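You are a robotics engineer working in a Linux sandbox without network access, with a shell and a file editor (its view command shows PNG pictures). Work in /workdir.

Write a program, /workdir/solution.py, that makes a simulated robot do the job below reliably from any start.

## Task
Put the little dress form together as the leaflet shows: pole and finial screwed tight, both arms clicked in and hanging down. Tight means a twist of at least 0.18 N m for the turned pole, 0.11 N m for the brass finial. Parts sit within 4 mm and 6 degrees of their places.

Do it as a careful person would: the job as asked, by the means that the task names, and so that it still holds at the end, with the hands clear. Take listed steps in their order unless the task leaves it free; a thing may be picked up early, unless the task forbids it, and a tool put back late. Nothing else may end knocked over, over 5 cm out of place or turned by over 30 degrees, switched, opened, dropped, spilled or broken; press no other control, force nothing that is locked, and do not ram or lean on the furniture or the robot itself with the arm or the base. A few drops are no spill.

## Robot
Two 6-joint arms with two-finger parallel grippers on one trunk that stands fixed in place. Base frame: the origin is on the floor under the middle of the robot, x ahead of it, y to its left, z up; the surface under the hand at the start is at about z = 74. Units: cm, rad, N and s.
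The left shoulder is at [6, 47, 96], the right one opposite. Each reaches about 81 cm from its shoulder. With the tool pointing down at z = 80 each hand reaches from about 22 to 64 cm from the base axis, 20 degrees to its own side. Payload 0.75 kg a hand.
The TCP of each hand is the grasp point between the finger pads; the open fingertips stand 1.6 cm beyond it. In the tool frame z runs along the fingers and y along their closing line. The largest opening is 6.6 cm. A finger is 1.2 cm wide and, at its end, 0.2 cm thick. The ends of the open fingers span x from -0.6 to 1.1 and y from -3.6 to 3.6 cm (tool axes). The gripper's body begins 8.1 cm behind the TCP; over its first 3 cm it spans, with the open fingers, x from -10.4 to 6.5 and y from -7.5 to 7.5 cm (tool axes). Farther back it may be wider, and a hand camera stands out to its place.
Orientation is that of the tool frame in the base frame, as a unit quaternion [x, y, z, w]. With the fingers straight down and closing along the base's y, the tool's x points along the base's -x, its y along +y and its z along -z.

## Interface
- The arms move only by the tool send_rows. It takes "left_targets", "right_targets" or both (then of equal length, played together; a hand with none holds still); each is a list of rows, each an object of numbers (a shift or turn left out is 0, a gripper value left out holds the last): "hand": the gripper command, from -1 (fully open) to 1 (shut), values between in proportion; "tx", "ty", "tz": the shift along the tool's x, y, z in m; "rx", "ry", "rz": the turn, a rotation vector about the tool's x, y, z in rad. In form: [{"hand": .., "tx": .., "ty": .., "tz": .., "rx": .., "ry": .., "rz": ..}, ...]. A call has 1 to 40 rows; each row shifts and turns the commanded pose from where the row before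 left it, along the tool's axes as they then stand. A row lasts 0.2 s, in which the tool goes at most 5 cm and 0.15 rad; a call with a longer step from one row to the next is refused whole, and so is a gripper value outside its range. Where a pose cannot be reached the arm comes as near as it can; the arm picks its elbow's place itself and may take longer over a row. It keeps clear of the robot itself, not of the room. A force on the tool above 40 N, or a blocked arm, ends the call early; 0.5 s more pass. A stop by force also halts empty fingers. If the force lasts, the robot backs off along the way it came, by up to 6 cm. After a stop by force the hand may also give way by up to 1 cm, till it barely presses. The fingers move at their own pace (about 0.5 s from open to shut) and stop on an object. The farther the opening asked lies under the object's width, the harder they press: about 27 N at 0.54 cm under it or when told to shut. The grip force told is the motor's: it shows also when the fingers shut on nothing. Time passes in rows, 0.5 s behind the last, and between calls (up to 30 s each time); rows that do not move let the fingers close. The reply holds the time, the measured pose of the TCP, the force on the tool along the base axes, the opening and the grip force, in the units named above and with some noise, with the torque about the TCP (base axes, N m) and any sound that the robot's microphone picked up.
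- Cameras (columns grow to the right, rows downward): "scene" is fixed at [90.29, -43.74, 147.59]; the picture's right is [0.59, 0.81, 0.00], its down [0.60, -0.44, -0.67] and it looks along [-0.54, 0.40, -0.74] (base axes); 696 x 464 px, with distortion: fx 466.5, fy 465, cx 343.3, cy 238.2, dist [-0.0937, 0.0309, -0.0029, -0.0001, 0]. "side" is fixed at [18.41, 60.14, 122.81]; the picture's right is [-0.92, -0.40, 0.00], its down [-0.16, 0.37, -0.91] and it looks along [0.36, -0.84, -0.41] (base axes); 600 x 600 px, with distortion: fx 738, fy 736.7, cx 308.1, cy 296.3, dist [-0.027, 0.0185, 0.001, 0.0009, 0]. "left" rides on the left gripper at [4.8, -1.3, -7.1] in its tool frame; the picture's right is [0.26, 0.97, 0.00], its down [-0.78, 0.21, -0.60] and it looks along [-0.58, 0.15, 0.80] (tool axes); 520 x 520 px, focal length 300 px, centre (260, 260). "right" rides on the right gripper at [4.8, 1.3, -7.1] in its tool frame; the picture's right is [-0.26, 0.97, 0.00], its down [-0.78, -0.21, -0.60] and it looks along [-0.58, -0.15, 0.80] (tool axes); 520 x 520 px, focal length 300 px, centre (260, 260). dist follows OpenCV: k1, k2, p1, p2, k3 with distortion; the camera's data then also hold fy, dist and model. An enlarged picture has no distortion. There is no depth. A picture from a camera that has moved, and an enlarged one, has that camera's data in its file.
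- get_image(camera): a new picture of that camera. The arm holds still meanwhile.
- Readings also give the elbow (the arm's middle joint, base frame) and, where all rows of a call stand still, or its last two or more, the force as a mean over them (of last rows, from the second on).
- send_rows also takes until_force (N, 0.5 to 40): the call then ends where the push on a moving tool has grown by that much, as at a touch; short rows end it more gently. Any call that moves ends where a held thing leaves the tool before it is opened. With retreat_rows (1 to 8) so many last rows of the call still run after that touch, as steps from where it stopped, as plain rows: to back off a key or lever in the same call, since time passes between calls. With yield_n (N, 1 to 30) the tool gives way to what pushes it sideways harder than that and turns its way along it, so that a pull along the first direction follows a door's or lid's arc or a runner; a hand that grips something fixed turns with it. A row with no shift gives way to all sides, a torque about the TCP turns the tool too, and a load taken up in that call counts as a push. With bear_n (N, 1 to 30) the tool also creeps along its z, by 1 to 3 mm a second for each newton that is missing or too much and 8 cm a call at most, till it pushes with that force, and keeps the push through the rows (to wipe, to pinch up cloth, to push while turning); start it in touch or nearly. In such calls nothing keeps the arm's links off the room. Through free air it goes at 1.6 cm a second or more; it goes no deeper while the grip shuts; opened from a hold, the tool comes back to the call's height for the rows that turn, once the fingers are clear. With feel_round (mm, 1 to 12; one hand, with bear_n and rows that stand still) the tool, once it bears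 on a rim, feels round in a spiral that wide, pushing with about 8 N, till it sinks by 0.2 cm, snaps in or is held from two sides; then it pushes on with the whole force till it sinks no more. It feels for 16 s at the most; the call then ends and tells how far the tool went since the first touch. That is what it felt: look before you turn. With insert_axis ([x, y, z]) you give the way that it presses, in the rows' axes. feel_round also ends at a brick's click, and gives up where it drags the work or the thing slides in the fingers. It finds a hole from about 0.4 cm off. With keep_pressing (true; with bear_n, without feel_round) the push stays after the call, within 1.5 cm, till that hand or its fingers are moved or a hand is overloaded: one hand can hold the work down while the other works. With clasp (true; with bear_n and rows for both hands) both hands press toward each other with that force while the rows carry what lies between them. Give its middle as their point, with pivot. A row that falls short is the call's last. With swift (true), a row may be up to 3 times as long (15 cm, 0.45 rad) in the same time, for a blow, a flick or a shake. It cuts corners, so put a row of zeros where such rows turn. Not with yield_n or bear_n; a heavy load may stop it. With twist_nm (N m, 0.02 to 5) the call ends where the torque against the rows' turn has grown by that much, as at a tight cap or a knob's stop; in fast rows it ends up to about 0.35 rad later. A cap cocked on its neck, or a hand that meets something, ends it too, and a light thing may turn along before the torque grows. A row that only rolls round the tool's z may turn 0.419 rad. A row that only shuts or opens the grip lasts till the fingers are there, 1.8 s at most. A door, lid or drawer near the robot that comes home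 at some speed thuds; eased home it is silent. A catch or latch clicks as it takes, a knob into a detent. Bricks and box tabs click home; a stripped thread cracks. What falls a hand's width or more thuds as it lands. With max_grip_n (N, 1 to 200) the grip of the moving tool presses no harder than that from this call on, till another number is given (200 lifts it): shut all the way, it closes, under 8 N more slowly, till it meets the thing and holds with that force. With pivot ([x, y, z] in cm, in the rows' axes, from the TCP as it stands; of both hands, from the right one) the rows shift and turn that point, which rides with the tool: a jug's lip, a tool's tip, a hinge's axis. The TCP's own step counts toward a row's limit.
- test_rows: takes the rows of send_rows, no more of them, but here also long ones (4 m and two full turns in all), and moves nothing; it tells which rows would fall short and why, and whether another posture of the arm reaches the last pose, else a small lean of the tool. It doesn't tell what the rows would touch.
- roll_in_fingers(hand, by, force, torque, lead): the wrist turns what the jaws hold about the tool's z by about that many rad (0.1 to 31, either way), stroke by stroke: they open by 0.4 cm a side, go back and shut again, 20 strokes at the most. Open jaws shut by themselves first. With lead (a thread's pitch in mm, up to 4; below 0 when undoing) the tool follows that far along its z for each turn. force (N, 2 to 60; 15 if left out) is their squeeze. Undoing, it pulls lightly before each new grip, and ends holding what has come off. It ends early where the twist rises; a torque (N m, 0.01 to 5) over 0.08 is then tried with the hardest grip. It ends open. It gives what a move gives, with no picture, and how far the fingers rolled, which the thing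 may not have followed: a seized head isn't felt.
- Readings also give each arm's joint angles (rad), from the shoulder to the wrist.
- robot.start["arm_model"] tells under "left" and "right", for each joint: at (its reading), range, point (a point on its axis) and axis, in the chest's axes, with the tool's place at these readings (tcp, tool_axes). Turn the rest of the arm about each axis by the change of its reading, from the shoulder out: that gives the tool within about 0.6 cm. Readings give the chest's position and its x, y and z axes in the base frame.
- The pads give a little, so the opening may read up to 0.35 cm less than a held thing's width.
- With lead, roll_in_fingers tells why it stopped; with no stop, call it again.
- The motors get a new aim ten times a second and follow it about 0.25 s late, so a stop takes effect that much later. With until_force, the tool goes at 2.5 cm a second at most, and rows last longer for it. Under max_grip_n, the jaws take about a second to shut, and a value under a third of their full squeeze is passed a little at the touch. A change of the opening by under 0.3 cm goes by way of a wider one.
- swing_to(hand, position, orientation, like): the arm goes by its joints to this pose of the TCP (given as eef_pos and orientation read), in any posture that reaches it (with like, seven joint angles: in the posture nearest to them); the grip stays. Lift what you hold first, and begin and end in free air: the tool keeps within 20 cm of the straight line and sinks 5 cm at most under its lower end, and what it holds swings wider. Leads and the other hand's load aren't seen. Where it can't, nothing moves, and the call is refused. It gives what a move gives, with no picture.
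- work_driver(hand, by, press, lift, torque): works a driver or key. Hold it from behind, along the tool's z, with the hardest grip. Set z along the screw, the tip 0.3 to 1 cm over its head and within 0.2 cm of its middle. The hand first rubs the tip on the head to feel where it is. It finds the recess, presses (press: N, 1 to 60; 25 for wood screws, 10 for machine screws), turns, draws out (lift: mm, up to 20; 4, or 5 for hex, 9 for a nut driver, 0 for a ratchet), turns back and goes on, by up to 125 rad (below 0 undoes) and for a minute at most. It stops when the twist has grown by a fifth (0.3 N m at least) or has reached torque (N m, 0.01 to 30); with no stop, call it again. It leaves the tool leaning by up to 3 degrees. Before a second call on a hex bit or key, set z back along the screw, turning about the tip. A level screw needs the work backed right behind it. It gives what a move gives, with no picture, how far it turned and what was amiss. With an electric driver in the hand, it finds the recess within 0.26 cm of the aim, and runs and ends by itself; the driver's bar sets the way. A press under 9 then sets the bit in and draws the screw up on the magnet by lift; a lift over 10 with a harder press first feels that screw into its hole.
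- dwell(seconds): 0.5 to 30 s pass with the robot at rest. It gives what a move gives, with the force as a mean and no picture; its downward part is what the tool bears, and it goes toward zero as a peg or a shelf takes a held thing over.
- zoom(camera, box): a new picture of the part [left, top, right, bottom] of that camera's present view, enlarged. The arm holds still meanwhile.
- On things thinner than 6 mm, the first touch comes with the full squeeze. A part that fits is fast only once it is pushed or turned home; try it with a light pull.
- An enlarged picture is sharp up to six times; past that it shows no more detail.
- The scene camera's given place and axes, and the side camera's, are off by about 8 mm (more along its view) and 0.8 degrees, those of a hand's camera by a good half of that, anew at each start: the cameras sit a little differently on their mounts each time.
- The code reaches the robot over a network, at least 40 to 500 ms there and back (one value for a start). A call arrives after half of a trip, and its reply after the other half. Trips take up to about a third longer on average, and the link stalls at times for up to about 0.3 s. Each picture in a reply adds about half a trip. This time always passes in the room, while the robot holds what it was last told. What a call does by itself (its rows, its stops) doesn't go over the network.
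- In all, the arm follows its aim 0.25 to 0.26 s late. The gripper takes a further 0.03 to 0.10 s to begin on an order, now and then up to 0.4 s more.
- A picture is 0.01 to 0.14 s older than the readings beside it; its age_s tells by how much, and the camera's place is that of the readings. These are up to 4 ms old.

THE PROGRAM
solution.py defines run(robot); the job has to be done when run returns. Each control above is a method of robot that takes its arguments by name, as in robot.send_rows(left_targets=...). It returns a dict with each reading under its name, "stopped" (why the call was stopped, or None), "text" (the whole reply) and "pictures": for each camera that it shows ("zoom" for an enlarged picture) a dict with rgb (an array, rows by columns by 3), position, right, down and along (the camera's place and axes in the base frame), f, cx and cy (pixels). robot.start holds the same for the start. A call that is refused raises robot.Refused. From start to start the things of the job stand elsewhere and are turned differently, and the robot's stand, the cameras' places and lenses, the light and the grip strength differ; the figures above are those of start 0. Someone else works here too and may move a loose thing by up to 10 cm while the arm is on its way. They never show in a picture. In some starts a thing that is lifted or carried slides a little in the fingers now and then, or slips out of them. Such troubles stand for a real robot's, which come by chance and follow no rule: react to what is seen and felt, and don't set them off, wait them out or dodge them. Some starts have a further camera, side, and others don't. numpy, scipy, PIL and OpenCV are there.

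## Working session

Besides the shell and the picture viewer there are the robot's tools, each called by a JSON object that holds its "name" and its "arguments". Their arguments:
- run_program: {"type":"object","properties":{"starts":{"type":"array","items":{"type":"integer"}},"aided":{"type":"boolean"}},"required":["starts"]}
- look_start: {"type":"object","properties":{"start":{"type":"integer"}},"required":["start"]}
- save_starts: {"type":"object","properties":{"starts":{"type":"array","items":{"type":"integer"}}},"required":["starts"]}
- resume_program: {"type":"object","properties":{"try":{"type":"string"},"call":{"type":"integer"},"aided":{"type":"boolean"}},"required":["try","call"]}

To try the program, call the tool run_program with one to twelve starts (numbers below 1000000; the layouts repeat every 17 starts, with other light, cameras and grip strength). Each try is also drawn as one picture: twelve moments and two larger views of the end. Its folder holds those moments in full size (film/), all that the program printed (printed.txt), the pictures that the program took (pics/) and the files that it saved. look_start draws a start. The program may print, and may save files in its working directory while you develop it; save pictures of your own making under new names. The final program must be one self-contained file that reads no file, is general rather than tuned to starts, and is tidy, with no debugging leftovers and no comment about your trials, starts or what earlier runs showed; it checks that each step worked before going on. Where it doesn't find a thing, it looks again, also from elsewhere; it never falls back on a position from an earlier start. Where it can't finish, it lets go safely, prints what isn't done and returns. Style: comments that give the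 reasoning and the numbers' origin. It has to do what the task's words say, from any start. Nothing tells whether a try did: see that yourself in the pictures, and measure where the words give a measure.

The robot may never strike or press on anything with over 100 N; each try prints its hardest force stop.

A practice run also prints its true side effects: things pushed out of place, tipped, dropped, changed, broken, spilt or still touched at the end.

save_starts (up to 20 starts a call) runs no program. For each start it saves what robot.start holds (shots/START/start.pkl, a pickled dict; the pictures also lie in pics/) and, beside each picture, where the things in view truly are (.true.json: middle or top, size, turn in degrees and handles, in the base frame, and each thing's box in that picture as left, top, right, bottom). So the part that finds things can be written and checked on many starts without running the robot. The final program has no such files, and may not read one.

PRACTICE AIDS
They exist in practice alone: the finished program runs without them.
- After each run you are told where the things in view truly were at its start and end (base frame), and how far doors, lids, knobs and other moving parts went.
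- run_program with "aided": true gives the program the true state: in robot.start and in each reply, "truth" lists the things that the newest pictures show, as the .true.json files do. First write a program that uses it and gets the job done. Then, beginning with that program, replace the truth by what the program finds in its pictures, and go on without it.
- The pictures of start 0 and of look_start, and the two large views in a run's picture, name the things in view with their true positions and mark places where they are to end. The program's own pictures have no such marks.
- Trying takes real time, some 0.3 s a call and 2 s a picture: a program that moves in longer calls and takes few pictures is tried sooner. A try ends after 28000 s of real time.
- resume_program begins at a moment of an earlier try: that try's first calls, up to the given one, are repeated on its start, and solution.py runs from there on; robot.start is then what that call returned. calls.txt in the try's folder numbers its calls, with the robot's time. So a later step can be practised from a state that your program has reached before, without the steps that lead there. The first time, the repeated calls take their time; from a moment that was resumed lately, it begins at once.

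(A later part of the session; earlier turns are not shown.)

{"name": "run_program", "arguments": {"starts": [52,58], "aided": true}}

```text
start 52: the program ran to its end; ended at 1043 s after 386 calls; force stops 0; side effects: none; picture: runs/040_start52/film.png
truly, at the start (base frame, cm): iron foot middle [40.9, 10.0, 76.0], turned -91.0 degrees; pin dish middle [41.6, -3.6, 74.7], turned -158.0 degrees; brass collar middle [60.5, -17.9, 74.7], turned -62.0 degrees; linen torso middle [32.4, -19.4, 85.0], turned -102.0 degrees; neck cap middle [54.2, -0.9, 74.5], turned -90.0 degrees; padded arm middle [48.5, -24.2, 74.9], turned -17.0 degrees; padded arm middle [46.9, -13.2, 74.9], turned -175.0 degrees; turned pole middle [50.8, 6.1, 80.3], turned -72.0 degrees; brass finial middle [37.5, -28.6, 75.8], turned 99.0 degrees; satin ribbon reel middle [52.0, -54.2, 77.1], turned 155.0 degrees; satin ribbon reel middle [52.0, -58.6, 77.1], turned 155.0 degrees; satin ribbon reel middle [62.0, -54.2, 77.1], turned 155.0 degrees; satin ribbon reel middle [52.0, -63.0, 77.1], turned 154.0 degrees; satin ribbon reel middle [62.0, -58.6, 77.1], turned 155.0 degrees; reel rest middle [52.0, -63.0, 75.0], turned -90.0 degrees; full bobbin middle [50.5, 19.7, 74.6], turned -90.0 degrees
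truly, at the end (base frame, cm): iron foot middle [40.9, 10.0, 76.0], turned -91.0 degrees; pin dish middle [41.6, -3.6, 74.7], turned -158.0 degrees; brass collar middle [60.5, -17.9, 74.7], turned -62.0 degrees; linen torso middle [32.4, -19.4, 85.0], turned -102.0 degrees; neck cap middle [54.2, -0.9, 74.5], turned -90.0 degrees; padded arm middle [30.1, -0.9, 75.4], turned 1.0 degrees; padded arm middle [46.9, -13.2, 74.9], turned -175.0 degrees; turned pole middle [50.8, 6.1, 80.3], turned -72.0 degrees; brass finial middle [37.5, -28.6, 75.8], turned 99.0 degrees; full bobbin middle [50.5, 19.7, 74.6], turned -90.0 degrees; full bobbin middle [50.5, 25.0, 74.6], turned -90.0 degrees; cotton reel middle [56.5, 19.7, 76.2], turned -90.0 degrees; full bobbin middle [50.5, 30.3, 74.6], turned -90.0 degrees; full bobbin middle [50.5, 40.9, 74.6], turned -90.0 degrees; full bobbin middle [50.5, 35.6, 74.6], turned -90.0 degrees; cotton reel middle [56.5, 25.0, 76.2], turned -90.0 degrees

start 58: the program ran to its end; ended at 157 s after 56 calls; force stops 0; side effects: df arm left is still touched; picture: runs/040_start58/film.png
truly, at the start (base frame, cm): iron foot middle [45.5, -6.8, 76.0], turned -88.0 degrees; pin dish middle [38.5, 6.9, 74.7], turned -9.0 degrees; brass collar middle [30.4, 6.7, 74.7], turned -91.0 degrees; linen torso middle [31.0, -24.0, 85.0], turned -104.0 degrees; neck cap middle [29.4, -11.2, 74.5], turned 77.0 degrees; padded arm middle [49.4, -27.7, 74.9], turned -3.0 degrees; padded arm middle [47.2, -17.5, 74.9], turned -176.0 degrees; turned pole middle [49.6, 7.3, 80.3], turned -58.0 degrees; brass finial middle [62.6, -6.8, 75.8], turned 6.0 degrees; full bobbin middle [50.5, 19.7, 74.6], turned -90.0 degrees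; cotton reel middle [56.5, 19.7, 76.2], turned -90.0 degrees; full bobbin middle [50.5, 25.0, 74.6], turned -90.0 degrees; cotton reel middle [56.5, 25.0, 76.2], turned -90.0 degrees; full bobbin middle [50.5, 30.3, 74.6], turned -90.0 degrees; cotton reel middle [56.5, 30.3, 76.2], turned -90.0 degrees; full bobbin middle [50.5, 35.6, 74.6], turned -90.0 degrees
truly, at the end (base frame, cm): iron foot middle [45.5, -6.8, 76.0], turned -88.0 degrees; pin dish middle [38.5, 6.9, 74.7], turned -9.0 degrees; brass collar middle [30.4, 6.7, 74.7], turned -91.0 degrees; linen torso middle [31.0, -24.0, 85.0], turned -104.0 degrees; neck cap middle [29.4, -11.2, 74.5], turned 77.0 degrees; padded arm middle [53.8, -23.8, 78.1], turned 76.0 degrees; padded arm middle [47.2, -17.5, 74.9], turned -176.0 degrees; turned pole middle [49.6, 7.3, 80.3], turned -58.0 degrees; brass finial middle [62.6, -6.8, 75.8], turned 6.0 degrees; satin ribbon reel middle [52.0, -54.2, 77.1], turned 155.0 degrees; satin ribbon reel middle [62.0, -54.2, 77.1], turned 155.0 degrees; leaflet middle [80.3, -6.7, 87.3], turned -88.0 degrees; satin ribbon reel middle [52.0, -58.6, 77.1], turned 155.0 degrees; satin ribbon reel middle [62.0, -58.6, 77.1], turned 155.0 degrees; satin ribbon reel middle [52.0, -63.0, 77.1], turned 154.0 degrees; reel rest middle [52.0, -63.0, 75.0], turned -90.0 degrees
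```

```bash
cd /workdir; for s in 52 58; do echo $s; grep -h "TRIAL\|Traceback\|Error" runs/040_start$s/log.txt | sed 's/along \(-[0-9.]*\) depth/a\1 d/g; s/TRIAL //' | cut -c1-220; done
```

```text
52
85 lean 0.00 depth 1.25 force 200 along -3.0: rest roll -1 | gap 1.76 F 33 a-3.33 d 0.98 roll 1 | gap 1.76 F 33 a-3.40 d 0.90 roll 1 | gap 1.76 F 33 a-3.39 d 0.89 roll 1
115 lean 0.00 depth 0.85 force 200 along -3.0: rest roll -3 | gap 1.73 F 33 a-2.99 d 0.74 roll 3 | gap 1.71 F 33 a-3.07 d 0.62 roll 7 | gap 1.69 F 33 a-3.06 d 0.57 roll 8
149 lean 0.52 depth 1.30 force 200 along -3.0: rest roll -3 | gap 1.57 F 33 a-2.88 d 1.40 roll 32 | gap 1.57 F 32 a-2.88 d 1.38 roll 32 | gap 1.55 F 33 a-3.12 d 1.32 roll 31
183 lean 0.00 depth 1.25 force 12 along -3.0: rest roll -2 | gap 1.84 F 10 a-3.18 d 0.92 roll 1 | gap 1.82 F 9 a-3.25 d 0.95 roll -4 | gap 1.82 F 10 a-3.24 d 0.93 roll -5
211 lean 0.00 depth 0.85 force 12 along -3.0: rest roll -2 | gap 1.84 F 10 a-3.07 d 0.75 roll 3 | gap 1.84 F 9 a-3.12 d 0.69 roll 2 | gap 1.84 F 10 a-3.11 d 0.67 roll 2
225 trouble 0 1.05 the padded arm is not where it was
255 trouble 0.35 1.2 swing_to was refused: it found no way there; nothing moved
300 lean 0.00 depth 1.25 force 200 along -3.0: rest roll 20 | gap 1.57 F 34 a-2.97 d 1.09 roll -20 | gap 1.57 F 33 a-2.99 d 0.84 roll -32 | gap 1.57 F 33 a-3.00 d 0.78 roll -31
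314 trouble 0 0.85 the padded arm is not where it was
385 Traceback (most recent call last):
Traceback (most recent call last):
58
55 Traceback (most recent call last):
Traceback (most recent call last):
```

```bash
cd /workdir; ls; wc -l src/*; ls runs | tail -20
```

```text
__pycache__
dev
pics
runs
shots
solution.py
src
start0
    10 src/00_head.py
   133 src/10_geometry.py
   148 src/20_solids.py
    36 src/25_shapes.py
   198 src/30_picture.py
   100 src/35_search.py
   118 src/40_belief.py
   287 src/50_hand.py
   329 src/60_room.py
   237 src/70_sight.py
   306 src/80_skills.py
   109 src/82_survey.py
   206 src/84_carrying.py
   126 src/85_fitting.py
    91 src/87_screwing.py
   122 src/89_hanging.py
   129 src/95_job.py
  2685 total
035_start3
035_start4
035_start5
035_start6
035_start7
035_start8
035_start9
036_start34
036_start36
036_start38
036_start39
036_start43
038_start43
039_start52
039_start54
039_start57
039_start58
039_start62
040_start52
040_start58
```

```bash
cd /workdir; cat src/89_hanging.py
```

```text
# ---------------------------------------------------------------------------------------------
# Hanging the padded arms: one hand pushes the peg, the other backs the form at its finial
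# ---------------------------------------------------------------------------------------------
class Hanger(Screwer):
    def __init__(self, robot):
        super().__init__(robot)
        self.hung_by = {}

    def present(self, holder, mate, goal):
        """Turn the torso on its rod, by the tight finial, till the seat is turned like goal.
        The holder keeps its grip, with its camera where it sees that shoulder from above."""
        low, high = self.sweep(holder)
        for _ in range(5):
            turning = -turn_of(goal[:3, :3] @ (self.torso.pose @ mate.seat)[:3, :3].T)[2]
            facing = turn_of(turn_between(holder.pose[:3, 0] * [1, 1, 0], -goal[:3, 0]))[2]
            aside = -1 if holder is self.left else 1
            views = holder.joints[5] - facing + aside * np.pi / 3 + np.array([-2, 0, 2]) * np.pi
            view = min(views, key=lambda roll: abs(roll - np.clip(roll, low, high)))
            view = np.clip(view, low, high)
            start = np.clip(view - turning, low, high)
            if abs(turning) < 4 * DEG and abs(holder.joints[5] - view) < 0.3 and holder.grip_force > 5:
                return
            self.regrip(holder, self.finial, start, 18)
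            turned = np.clip(start + turning, low, high) - holder.joints[5]
            holder.roll(turned)
            self.torso.local = self.torso.local @ frame(R=about(2, -turned))
            self.belief.loosen(self.torso.slot, [0, 0, 0, 0, 0, 0.04])
            self.sight.look(holder.camera, self.torso)
        raise Trouble("the torso does not turn on its rod")

    def look_at_peg(self, holder, hand, mate):
        """From above and from behind; True if the arm shows in both views."""
        arm = hand.held
        points = carry(self.torso.pose, mate.mouth) + 4.5 * np.vstack([np.eye(3), -np.eye(3)])
        for sd in ([0.15, 0.03, 0.15, 0.04, 0.04, 0.02], [0.6, 0.05, 0.6, 0.15, 0.15, 0.1]):
            self.belief.loosen(arm.slot, sd)
            seen = [self.sight.look(h.camera, arm, self.torso, points=points) for h in (holder, hand)]
            if any(pair[0] for pair in seen) and any(pair[1] for pair in seen) and \
                    not any(pair[0] is False for pair in seen):
                return True
        return False

    def press(self, holder, hand, mate):
        """Lean on the peg, harder step by step till it snaps, and let off again. The holder leans
        against it with 0.77 of that: the ratio of the two heights above the foot."""
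        axis, mouth = -self.torso.pose[:3, :3] @ mate.out, carry(self.torso.pose, mate.mouth)
        bases = {h: h.command for h in (holder, hand)}

        def lean(force):
            targets = {}
            for h, share, point in ((hand, 1, mouth), (holder, -0.77, holder.pose[:3, 3])):
                command = bases[h] + h.lean(share * force * axis, point)
                targets[h.side + "_targets"], h.command = h.rows([command]) + [{}], command
            reply = self.robot.send_rows(**targets)
            for h in bases:
                h.read(reply)
                if reply["stopped"]:
                    h.command, h.way = h.joints, np.zeros(6)
            return not reply["stopped"]

        for force in (1, 2, 3, 4, 6, 8, 10):
            if self.clicked() or not lean(force):
                return
        lean(1)

    def clicked(self):
        return self.robot.sounds[-1:] in (["snap"], ["click"])

    def plug(self, holder, hand, mate):
        """Feed the peg in. A miss is hardly felt, since the form gives way, but it is seen."""
        arm = hand.held
        for _ in range(6):
            hand.glide(self.offer(hand, mate, PEG + 1.5))
            hand.way_out = hand.pose
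            for outs in ((1.9,), (1.7, 1.5, 1.3)):
                for out in outs:
                    hand.feed(self.offer(hand, mate, out))
                if not self.look_at_peg(holder, hand, mate):
                    raise Trouble("the padded arm is not seen at the shoulder")
            axis = -self.torso.pose[:3, :3] @ mate.out
            for out in (1.15, 0.95, 0.75, 0.5):
                hand.feed(self.offer(hand, mate, out), axis, 0.3)
            self.belief.loosen(self.torso.slot, [0.1, 0.1, 0.02, 0.005, 0.005, 0.03])
            if self.look_at_peg(holder, hand, mate) and self.standing_out(arm, mate)[0] < PEG - 0.25:
                for out in (0.25, 0):
                    hand.feed(self.offer(hand, mate, out), axis, 0.3)
                self.press(holder, hand, mate)
                if self.clicked():
                    return
        raise Trouble("the padded arm does not click in")

    def hang(self, arm, mate):
        """Plug a padded arm in. One that hangs askew or stands out is gripped and pressed anew."""
        holder, hand, lying = self.worker, self.helper, arm.parent is None
        if lying:
            self.hung_by[arm] = self.arrange(arm, lambda: self.fetch_arm(arm))
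        move = self.hung_by[arm]
        self.straddle(holder, self.finial)
        self.present(holder, mate, move.goal)
        if lying:
            self.take(arm, move)
            # If the arm has rolled in the fingers, the torso may have to turn once more.
            goals = [(0.6 * (angle_between(seat[:3, 0], move.goal[:3, 0]) > 5 * DEG), seat) for seat in self.shoulders()]
            onward = self.deliver(hand, goals, OFF_SHOULDER, True, self.stack())
            self.present(holder, mate, onward.goal)
            self.go(hand, onward.leaving)
        else:
            self.close_on(hand, arm, move.grasp, move.leaving[:2])
            self.attach(hand, arm, move.grasp)
        self.belief.loosen(self.torso.slot, [0.1, 0.1, 0.05, 0.007, 0.007, 0.02])
        self.belief.loosen(arm.slot, [0.2, 0.04, 0.2, 0.07, 0.06, 0.02])
        if not self.look_at_peg(holder, hand, mate):
            raise Trouble("the padded arm is not seen at the shoulder")
        self.robot.sounds.clear()
        if lying:
            self.plug(holder, hand, mate)
        else:
            hand.glide(self.offer(hand, mate, 0))
            self.press(holder, hand, mate)
        self.let_go(hand, self.torso, self.torso.pose @ mate.seat, [0.15, 0.03, 0.03, 0.05, 0.01, 0.01], 1.4)
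        self.confirm(hand, arm, mate)
        self.release(holder, self.finial)
```

```bash
cd /workdir; cat src/00_head.py src/10_geometry.py src/20_solids.py src/25_shapes.py
```

```text
"""Put the little dress form together, in the leaflet's order."""
import heapq
import itertools
import re
from collections import namedtuple

import cv2
import numpy as np
from scipy.spatial import ConvexHull
from scipy.spatial.transform import Rotation
# ---------------------------------------------------------------------------------------------
# Geometry and kinematics. Poses are 4x4 matrices, lengths cm, angles rad.
# ---------------------------------------------------------------------------------------------
UP = np.array([0.0, 0.0, 1.0])
DEG = np.pi / 180
TABLE_Z = 74.0


def unit(v):
    v = np.asarray(v, float)
    return v / (np.linalg.norm(v, axis=-1, keepdims=True) + 1e-12)


def about(axis, angle):
    """Rotation matrices about coordinate axis 0, 1 or 2; angle may be an array."""
    angle = np.asarray(angle, float)
    i, j = (axis + 1) % 3, (axis + 2) % 3
    R = np.zeros(angle.shape + (3, 3))
    R[..., axis, axis] = 1
    R[..., i, i] = R[..., j, j] = np.cos(angle)
    R[..., j, i] = np.sin(angle)
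    R[..., i, j] = -np.sin(angle)
    return R


def turn(vector):
    return cv2.Rodrigues(np.asarray(vector, float))[0]


def turn_of(R):
    return Rotation.from_matrix(R).as_rotvec()


def turn_between(a, b):
    """The smallest rotation that takes direction a to direction b."""
    axis = np.cross(a, b)
    return turn(unit(axis) * np.arctan2(np.linalg.norm(axis), np.dot(a, b)))


def angle_between(a, b):
    return np.arctan2(np.linalg.norm(np.cross(a, b)), np.dot(a, b))


def heading(v):
    return np.arctan2(v[1], v[0])


def level(azimuth):
    return np.array([np.cos(azimuth), np.sin(azimuth), 0.0])


def frame(p=(0, 0, 0), R=np.eye(3)):
    T = np.zeros(np.shape(R)[:-2] + (4, 4))
    T[..., :3, :3], T[..., :3, 3], T[..., 3, 3] = R, p, 1
    return T


def inverse(T):
    return frame(-T[:3, 3] @ T[:3, :3], T[:3, :3].T)


def carry(T, points):
    """Points given in frame T, expressed in T's parent frame."""
    return np.asarray(points, float) @ T[:3, :3].T + T[:3, 3]


def shifted(T, shift):
    return frame(T[:3, 3] + shift, T[:3, :3])


def nudged(T, twist):
    """T shifted by twist[:3] and turned about its own origin by twist[3:], in parent axes."""
    return frame(T[:3, 3] + twist[:3], turn(twist[3:]) @ T[:3, :3])


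def twist_between(A, B):
    return np.r_[B[:3, 3] - A[:3, 3], turn_of(B[:3, :3] @ A[:3, :3].T)]


def screws(axes, origin, point):
    """Twists (as columns) at `point` for unit shifts along, then turns about, three axes."""
    return np.block([[axes, np.cross(axes.T, point - origin).T], [np.zeros((3, 3)), axes]])


# Link lengths as robot.start["arm_model"] gives them. The upper arm is cranked (30 by 6 cm).
UPPER_ARM, CRANK, FOREARM, HAND = 30.587, 0.1959, 30.004, 19.975
TOOL_AXES = np.array([[0, 0, 1.0], [0, 1, 0], [-1, 0, 0]])
SHOULDER = {"left": np.array([6, 47, 96.0]), "right": np.array([6, -47, 96.0])}
MIRROR = {"left": np.array([-1, 1, 1, -1, 1, -1.0]), "right": np.ones(6)}
JOINT_LOW = np.array([-3.054, -1.815, 0.035, -3.054, -1.832, -3.054])
JOINT_HIGH = np.array([3.054, 1.221, 3.106, 3.054, 2.199, 3.054])


def chain(shoulder, q):
    """Tool pose, elbow, wrist and the six joint axes; q may be a stack of postures."""
    q = np.moveaxis(np.asarray(q, float), -1, 0)
    waist = about(2, q[0])
    elbow = shoulder + (waist @ about(1, q[1] + CRANK))[..., 2] * UPPER_ARM
    forearm = waist @ about(1, q[1] + q[2] - np.pi / 2)
    wrist = elbow + forearm[..., 0] * FOREARM
    rolled = forearm @ about(0, q[3])
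    R = rolled @ about(1, q[4]) @ about(0, q[5]) @ TOOL_AXES
    axes = [waist[..., 2], waist[..., 1], waist[..., 1], forearm[..., 0], rolled[..., 1], R[..., 2]]
    return frame(wrist + R[..., 2] * HAND, R), elbow, wrist, axes


def jacobian(shoulder, q, point=None):
    T, elbow, wrist, axes = chain(shoulder, q)
    point = T[:3, 3] if point is None else point
    origins = np.array([shoulder, shoulder, elbow, wrist, wrist, wrist])
    return np.vstack([np.cross(axes, point - origins).T, np.transpose(axes)])


def solve_arm(shoulder, T):
    """Both elbow-up postures (wrist bent down, wrist bent up) for a tool pose, or none."""
    R = T[:3, :3]
    w = T[:3, 3] - R[:, 2] * HAND - shoulder
    d = np.linalg.norm(w)
    if not 5 < d < UPPER_ARM + FOREARM:
        return []
    q0 = heading(w)
    q1 = (np.arctan2(np.hypot(w[0], w[1]), w[2]) - CRANK
          - np.arccos((UPPER_ARM ** 2 + d * d - FOREARM ** 2) / (2 * UPPER_ARM * d)))
    q2 = np.pi + CRANK - np.arccos((UPPER_ARM ** 2 + FOREARM ** 2 - d * d) / (2 * UPPER_ARM * FOREARM))
    M = (about(2, q0) @ about(1, q1 + q2 - np.pi / 2)).T @ R @ TOOL_AXES.T
    bend = np.arccos(np.clip(M[0, 0], -1, 1))
    return [np.array([q0, q1, q2, np.arctan2(s * M[1, 0], -s * M[2, 0]), s * bend,
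                      np.arctan2(s * M[0, 1], s * M[0, 2])]) for s in (1, -1)]


def tool_axes(azimuth, pitch=0.0, roll=0.0):
    """Fingers leaning from straight down toward `azimuth`; at roll 0 the camera trails below."""
    return about(2, azimuth) @ about(1, np.pi / 2 - pitch) @ about(0, roll) @ TOOL_AXES
# ---------------------------------------------------------------------------------------------
# Solids: what edges they show to a camera and what they hide
# ---------------------------------------------------------------------------------------------
OUTLINE, CREASE, TAPE = 0, 1, 2


def section_terms(phi):
    """Terms of a cross-section's radius. The last is the torso's bust, on the -y side."""
    off_front = np.abs((phi + 1.5 * np.pi) % (2 * np.pi) - np.pi)
    return np.stack([np.ones_like(phi), np.sin(phi), np.cos(2 * phi), np.sin(3 * phi),
                     np.cos(4 * phi), np.exp(-((off_front - 0.42) / 0.33) ** 2)], -1)


class Lathe:
    """A solid round its z axis. Profile rows run up the outside and down a bore:
    (height, kind of edge there, radius, further terms of an unround section)."""
    CELLS = 50  # per cm, in the table that tells inside from outside

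    def __init__(self, colour, profile, pose=np.eye(4)):
        self.colour, self.pose = colour, pose
        rows = np.array([list(row) + [0] * (8 - len(row)) for row in profile], float)
        self.z, self.kind, self.radius = rows[:, 0], rows[:, 1], rows[:, 2:]
        self.round = not self.radius[:, 1:].any()
        self.floor = self.z.min() - 0.1
        corners = np.c_[self.radius[:, 0], self.z - self.floor] * self.CELLS
        table = np.zeros(corners.max(0).astype(int)[::-1] + 8, np.uint8)
        corners[self.radius[:, 0] == 0, 0] = -5
        cv2.fillPoly(table, [np.round(corners * 16).astype(np.int32)], 1, shift=4)
        # Shrunk a little, so that a point on the surface does not hide itself.
        self.inside = cv2.erode(table, np.ones((5, 5), np.uint8))
        self.middle = UP * (self.z.min() + self.z.max()) / 2
        self.reach = np.hypot(np.abs(self.radius).sum(1), self.z - self.middle[2]).max()
        self.run = np.r_[0, np.cumsum(np.hypot(np.diff(self.z), np.diff(self.radius[:, 0])))]

    def surface(self, k, phi):
        """Point, tangent round the axis and tangent along the profile at row k (fractional)."""
        i = np.clip(k.astype(int), 0, len(self.z) - 2)
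        rise, growth = np.diff(self.z)[i], np.diff(self.radius, axis=0)[i]
        terms = self.radius[i] + growth * (k - i)[:, None]
        if self.round:
            r, r_phi, r_k = terms[:, 0], 0 * k, growth[:, 0]
        else:
            basis = section_terms(phi)
            r, r_k = (terms * basis).sum(1), (growth * basis).sum(1)
            r_phi = ((terms * section_terms(phi + 1e-3)).sum(1) - r) / 1e-3
        c, s = np.cos(phi), np.sin(phi)
        return (np.c_[r * c, r * s, self.z[i] + rise * (k - i)],
                np.c_[r_phi * c - r * s, r_phi * s + r * c, 0 * k], np.c_[r_k * c, r_k * s, rise])

    def facing(self, k, phi, eye):
        point, round_axis, along = self.surface(k, phi)
        return (unit(np.cross(round_axis, along)) * unit(eye - point)).sum(1)

    def edge_spots(self, eye, gap):
        """(k, phi, kind, runs along the profile) of edges seen from eye, about gap apart."""
        last = len(self.z) - 1
        rings = [i for i in range(last) if self.radius[i, 0] > 0]
        counts = [max(8, int(2 * np.pi * self.radius[i, 0] / gap)) for i in rings]
        k = np.repeat(rings, counts).astype(float)
        phi = np.concatenate([(np.arange(n) + i % 2 / 2) * 2 * np.pi / n for i, n in zip(rings, counts)])
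        below, above = (self.facing((k + d) % last, phi, eye) for d in (-1e-3, 1e-3))
        kind = np.where(below * above < 0, OUTLINE, self.kind[k.astype(int)])
        shown = (below * above < 0) | ((kind > 0) & (np.minimum(below, above) > 0.25 * (kind == TAPE)))
        # Between the rings the outline lies where the surface turns away from the eye.
        steps = np.interp(np.arange(gap / 2, self.run[-1], gap), self.run, np.arange(last + 1))
        around = np.linspace(0, 2 * np.pi, 37)
        f = self.facing(np.repeat(steps, 37), np.tile(around, len(steps)), eye).reshape(-1, 37)
        i, j = np.nonzero(f[:, :-1] * f[:, 1:] < 0)
        limb = around[j] + around[1] * f[i, j] / (f[i, j] - f[i, j + 1])
        return (np.r_[k[shown], steps[i]], np.r_[phi[shown], limb], np.r_[kind[shown], 0 * i],
                np.r_[np.zeros(shown.sum(), bool), np.ones(len(i), bool)])

    def edges(self, eye, gap):
        k, phi, kind, lengthwise = self.edge_spots(carry(inverse(self.pose), eye), gap)
        point, round_axis, along = self.surface(k, phi)
        tangent = unit(np.where(lengthwise[:, None], along, round_axis))
        return carry(self.pose, point), tangent @ self.pose[:3, :3].T, kind

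    def skin(self, eye, count=60):
        """Points spread over the side that faces the eye."""
        fine = np.linspace(0, len(self.z) - 1, 200)
        area = np.cumsum(np.gradient(np.interp(fine, np.arange(len(self.z)), self.run))
                         * np.interp(fine, np.arange(len(self.z)), self.radius[:, 0]) + 1e-9)
        k = np.interp((np.arange(count) + 0.5) / count * area[-1], area, fine)
        phi = np.arange(count) * 2.39996  # the golden angle spreads them evenly
        front = self.facing(k, phi, carry(inverse(self.pose), eye)) > 0.35
        return carry(self.pose, self.surface(k[front], phi[front])[0])

    def hides(self, points, eye):
        back = inverse(self.pose)
        points, eye = carry(back, points), carry(back, eye)
        ray = unit(eye - points)
        nearest = ((self.middle - points) * ray).sum(1)
        half = np.sqrt(np.maximum(self.reach ** 2 + nearest ** 2 - ((self.middle - points) ** 2).sum(1), 0))
        start = np.maximum(nearest - half, 0.03)
        end = np.minimum(nearest + half, np.linalg.norm(eye - points, axis=1))
        hit = end > start
        if hit.any():
            t = start[hit, None] + (end - start)[hit, None] * np.linspace(0, 1, 50) ** 1.5
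            x, y, z = np.moveaxis(points[hit, None] + ray[hit, None] * t[..., None], -1, 0)
            r = np.hypot(x, y)
            if not self.round:
                terms = np.stack([np.interp(z, self.z[1:-1], c[1:-1]) for c in self.radius.T], -1)
                r *= terms[..., 0] / (terms * section_terms(np.arctan2(y, x))).sum(-1)
            rows, columns = self.inside.shape
            hit[hit] = self.inside[np.clip(np.rint((z - self.floor) * self.CELLS).astype(int), 0, rows - 1),
                                   np.minimum(np.rint(r * self.CELLS).astype(int), columns - 1)].any(1)
        return hit


class Block:
    """A convex solid given by its corners."""

    def __init__(self, corners):
        self.corners = np.array(corners, float)
        hull = ConvexHull(self.corners)
        self.planes = np.unique(hull.equations.round(4), axis=0)
        ridges = {tuple(sorted(pair)) for face in hull.simplices for pair in itertools.combinations(face, 2)}
        self.shell = np.vstack([np.linspace(a, b, int(np.linalg.norm(a - b) / 2.5) + 2)
                                for a, b in self.corners[np.array(list(ridges))]])
        self.shell = np.unique(self.shell.round(2), axis=0)

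    def distance(self, points):
        """A lower bound of the distance from the solid; negative inside."""
        return (points @ self.planes[:, :3].T + self.planes[:, 3]).max(-1)

    def hides(self, points, eye, margin=0.08):
        a = points @ self.planes[:, :3].T + self.planes[:, 3] - margin
        b = self.planes[:, :3] @ eye + self.planes[:, 3] - margin
        crossing = a / np.where(a == b, 1, a - b)
        enter, leave = np.where(a > 0, crossing, 0).max(1), np.where(b > 0, crossing, 1).min(1)
        return (enter < leave) & ~((a > 0) & (b > 0)).any(1)


def box(x, y, z):
    return Block(list(itertools.product(x, y, z)))


def hidden(points, eye, screens):
    """Which points lie behind one of the screens, each a (pose, solids) pair."""
    out = np.zeros(len(points), bool)
    for pose, solids in screens:
        back = inverse(pose)
        local, local_eye = carry(back, points), carry(back, eye)
        for solid in solids:
            if not out.all():
                out[~out] = solid.hides(local[~out], local_eye)
    return out
# The parts, measured from enlarged pictures. Each has its origin in the middle of its underside,
# but for the padded arm: its origin is where the peg leaves the washer, the peg runs along x.
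FOOT = [Lathe("iron", [(0, 0, 0), (0, 0, 5.484), (0.402, 0, 5.476), (0.512, 0, 5.405), (1.27, 0, 2.697),
                       (1.851, 0, 1.715), (2.2, 1, 1.7), (2.2, 0, 0)]),
        Lathe("steel", [(2.2, 0, 0), (2.2, 1, 0.29), (3.864, 0, 0.29), (4, 0, 0.19), (4, 0, 0)])]
DISH = [Lathe("brass", [(0, 0, 0.39), (0, 0, 2.362), (0.308, 0, 2.781), (1.42, 1, 2.784), (1.42, 1, 2.634),
                        (0.632, 1, 2.536), (0.424, 1, 0.339), (0, 0, 0.39)])]
POLE = [Lathe("wood", [(0, 0, 0), (0, 0, 1.368), (0.6, 0, 1.38), (1.12, 0, 0.9), (1.618, 0, 0.891),
                       (2.889, 0, 1.304), (3.593, 0, 1.283), (4.238, 0, 1.235), (5.212, 0, 0.906),
                       (5.86, 0, 0.79), (6.15, 0, 1.17), (6.45, 1, 1.19), (6.5, 0, 0)]),
        Lathe("steel", [(6.5, 0, 0), (6.5, 1, 0.5), (12.178, 0, 0.495), (12.6, 0, 0.294), (12.6, 0, 0)])]
COLLAR = [Lathe("brass", [(0, 0, 0.55), (0, 0, 1.354), (0.14, 0, 1.51), (1.221, 1, 1.504), (1.375, 1, 1.356),
                          (1.38, 1, 0.62), (1.271, 1, 0.54), (0, 0, 0.55)])]
CAP = [Lathe("wood", [(0, 0, 0.3), (0, 0, 1.374), (0.136, 0, 1.527), (0.854, 0, 1.532), (0.998, 0, 1.163),
                      (1.004, 1, 0.279), (0, 0, 0.3)])]
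FINIAL = [Lathe("brass", [(0, 0, 0), (0, 0, 0.831), (0.237, 0, 0.848), (0.633, 0, 0.601), (0.993, 0, 0.638),
                          (1.42, 0, 1.136), (2.337, 0, 1.206), (3.063, 0, 0.515), (3.584, 0, 0.102), (3.6, 0, 0)])]
SOCKET = np.array([5.0, 0.1, 15.48])  # mouth of the hole in the shoulder on the torso's +x side
TORSO = [Lathe("linen", [(0, 0, 0), (0, 0, 3.83, 0.08, 0.58, 0, 0.07), (1.2, 0, 3.95, 0.1, 0.6, 0, 0.07),
                         (2.56, 2, 4.03, 0.12, 0.61, 0.01, 0.07), (4.2, 0, 3.62, 0.13, 0.58, 0, 0.06),
                         (6.0, 0, 3.03, 0.08, 0.48, 0, 0.06), (7.72, 2, 2.59, 0, 0.35, 0, 0.04),
                         (9.4, 0, 2.77, -0.06, 0.37, 0, 0.04), (11, 0, 3.07, -0.17, 0.42, -0.05, 0, 0.22),
                         (12.46, 2, 3.31, -0.2, 0.53, -0.07, 0.03, 0.75), (14, 0, 3.25, -0.24, 0.61, 0, 0, 0.09),
                         (15.6, 0, 2.92, 0.03, 0.88, 0.09, 0.11), (16.8, 0, 2.5, 0.25, 1.01, 0.13, 0.26),
                         (17.6, 0, 1.87, 0.15, 0.55, 0.08, 0.08), (18.38, 2, 1.4, 0.1, 0.01),
                         (20, 1, 1.31, 0, 0.01), (20, 0, 0)]),
         Lathe("brass", [(20, 0, 0), (20, 1, 0.235), (21.81, 0, 0.235), (21.9, 0, 0.16), (21.9, 0, 0)])]
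TORSO += [Lathe("wood", [(3.6, 0, 0.31), (3.92, 0, 1.045), (4.92, 1, 1.05), (5, 0, 0.97), (5, 0, 0.44),
                         (4.87, 1, 0.31), (3.6, 0, 0.31)], frame(SOCKET * [0, 1, 1], about(1, s * np.pi / 2)))
          for s in (1, -1)]
ARM = [Lathe("linen", [(-14.55, 0, 0), (-14.52, 0, 0.22), (-14.3, 0, 0.5), (-13.84, 0, 0.63), (-7, 0, 0.87),
                       (0, 0, 1.08), (0.51, 0, 0.95), (0.82, 0, 0.69), (1, 0, 0.3), (1, 0, 0)],
             frame((-1.11, 0, 0.4), about(1, 0.074))),
       Lathe("wood", [(-0.6, 0, 0), (-0.6, 0, 0.95), (0, 1, 0.95), (0, 0, 0)], frame(R=about(1, np.pi / 2))),
       Lathe("brass", [(0, 0, 0), (0, 1, 0.295), (0.74, 0, 0.29), (0.98, 0, 0.15), (0.98, 0, 0)],
             frame(R=about(1, np.pi / 2)))]
```

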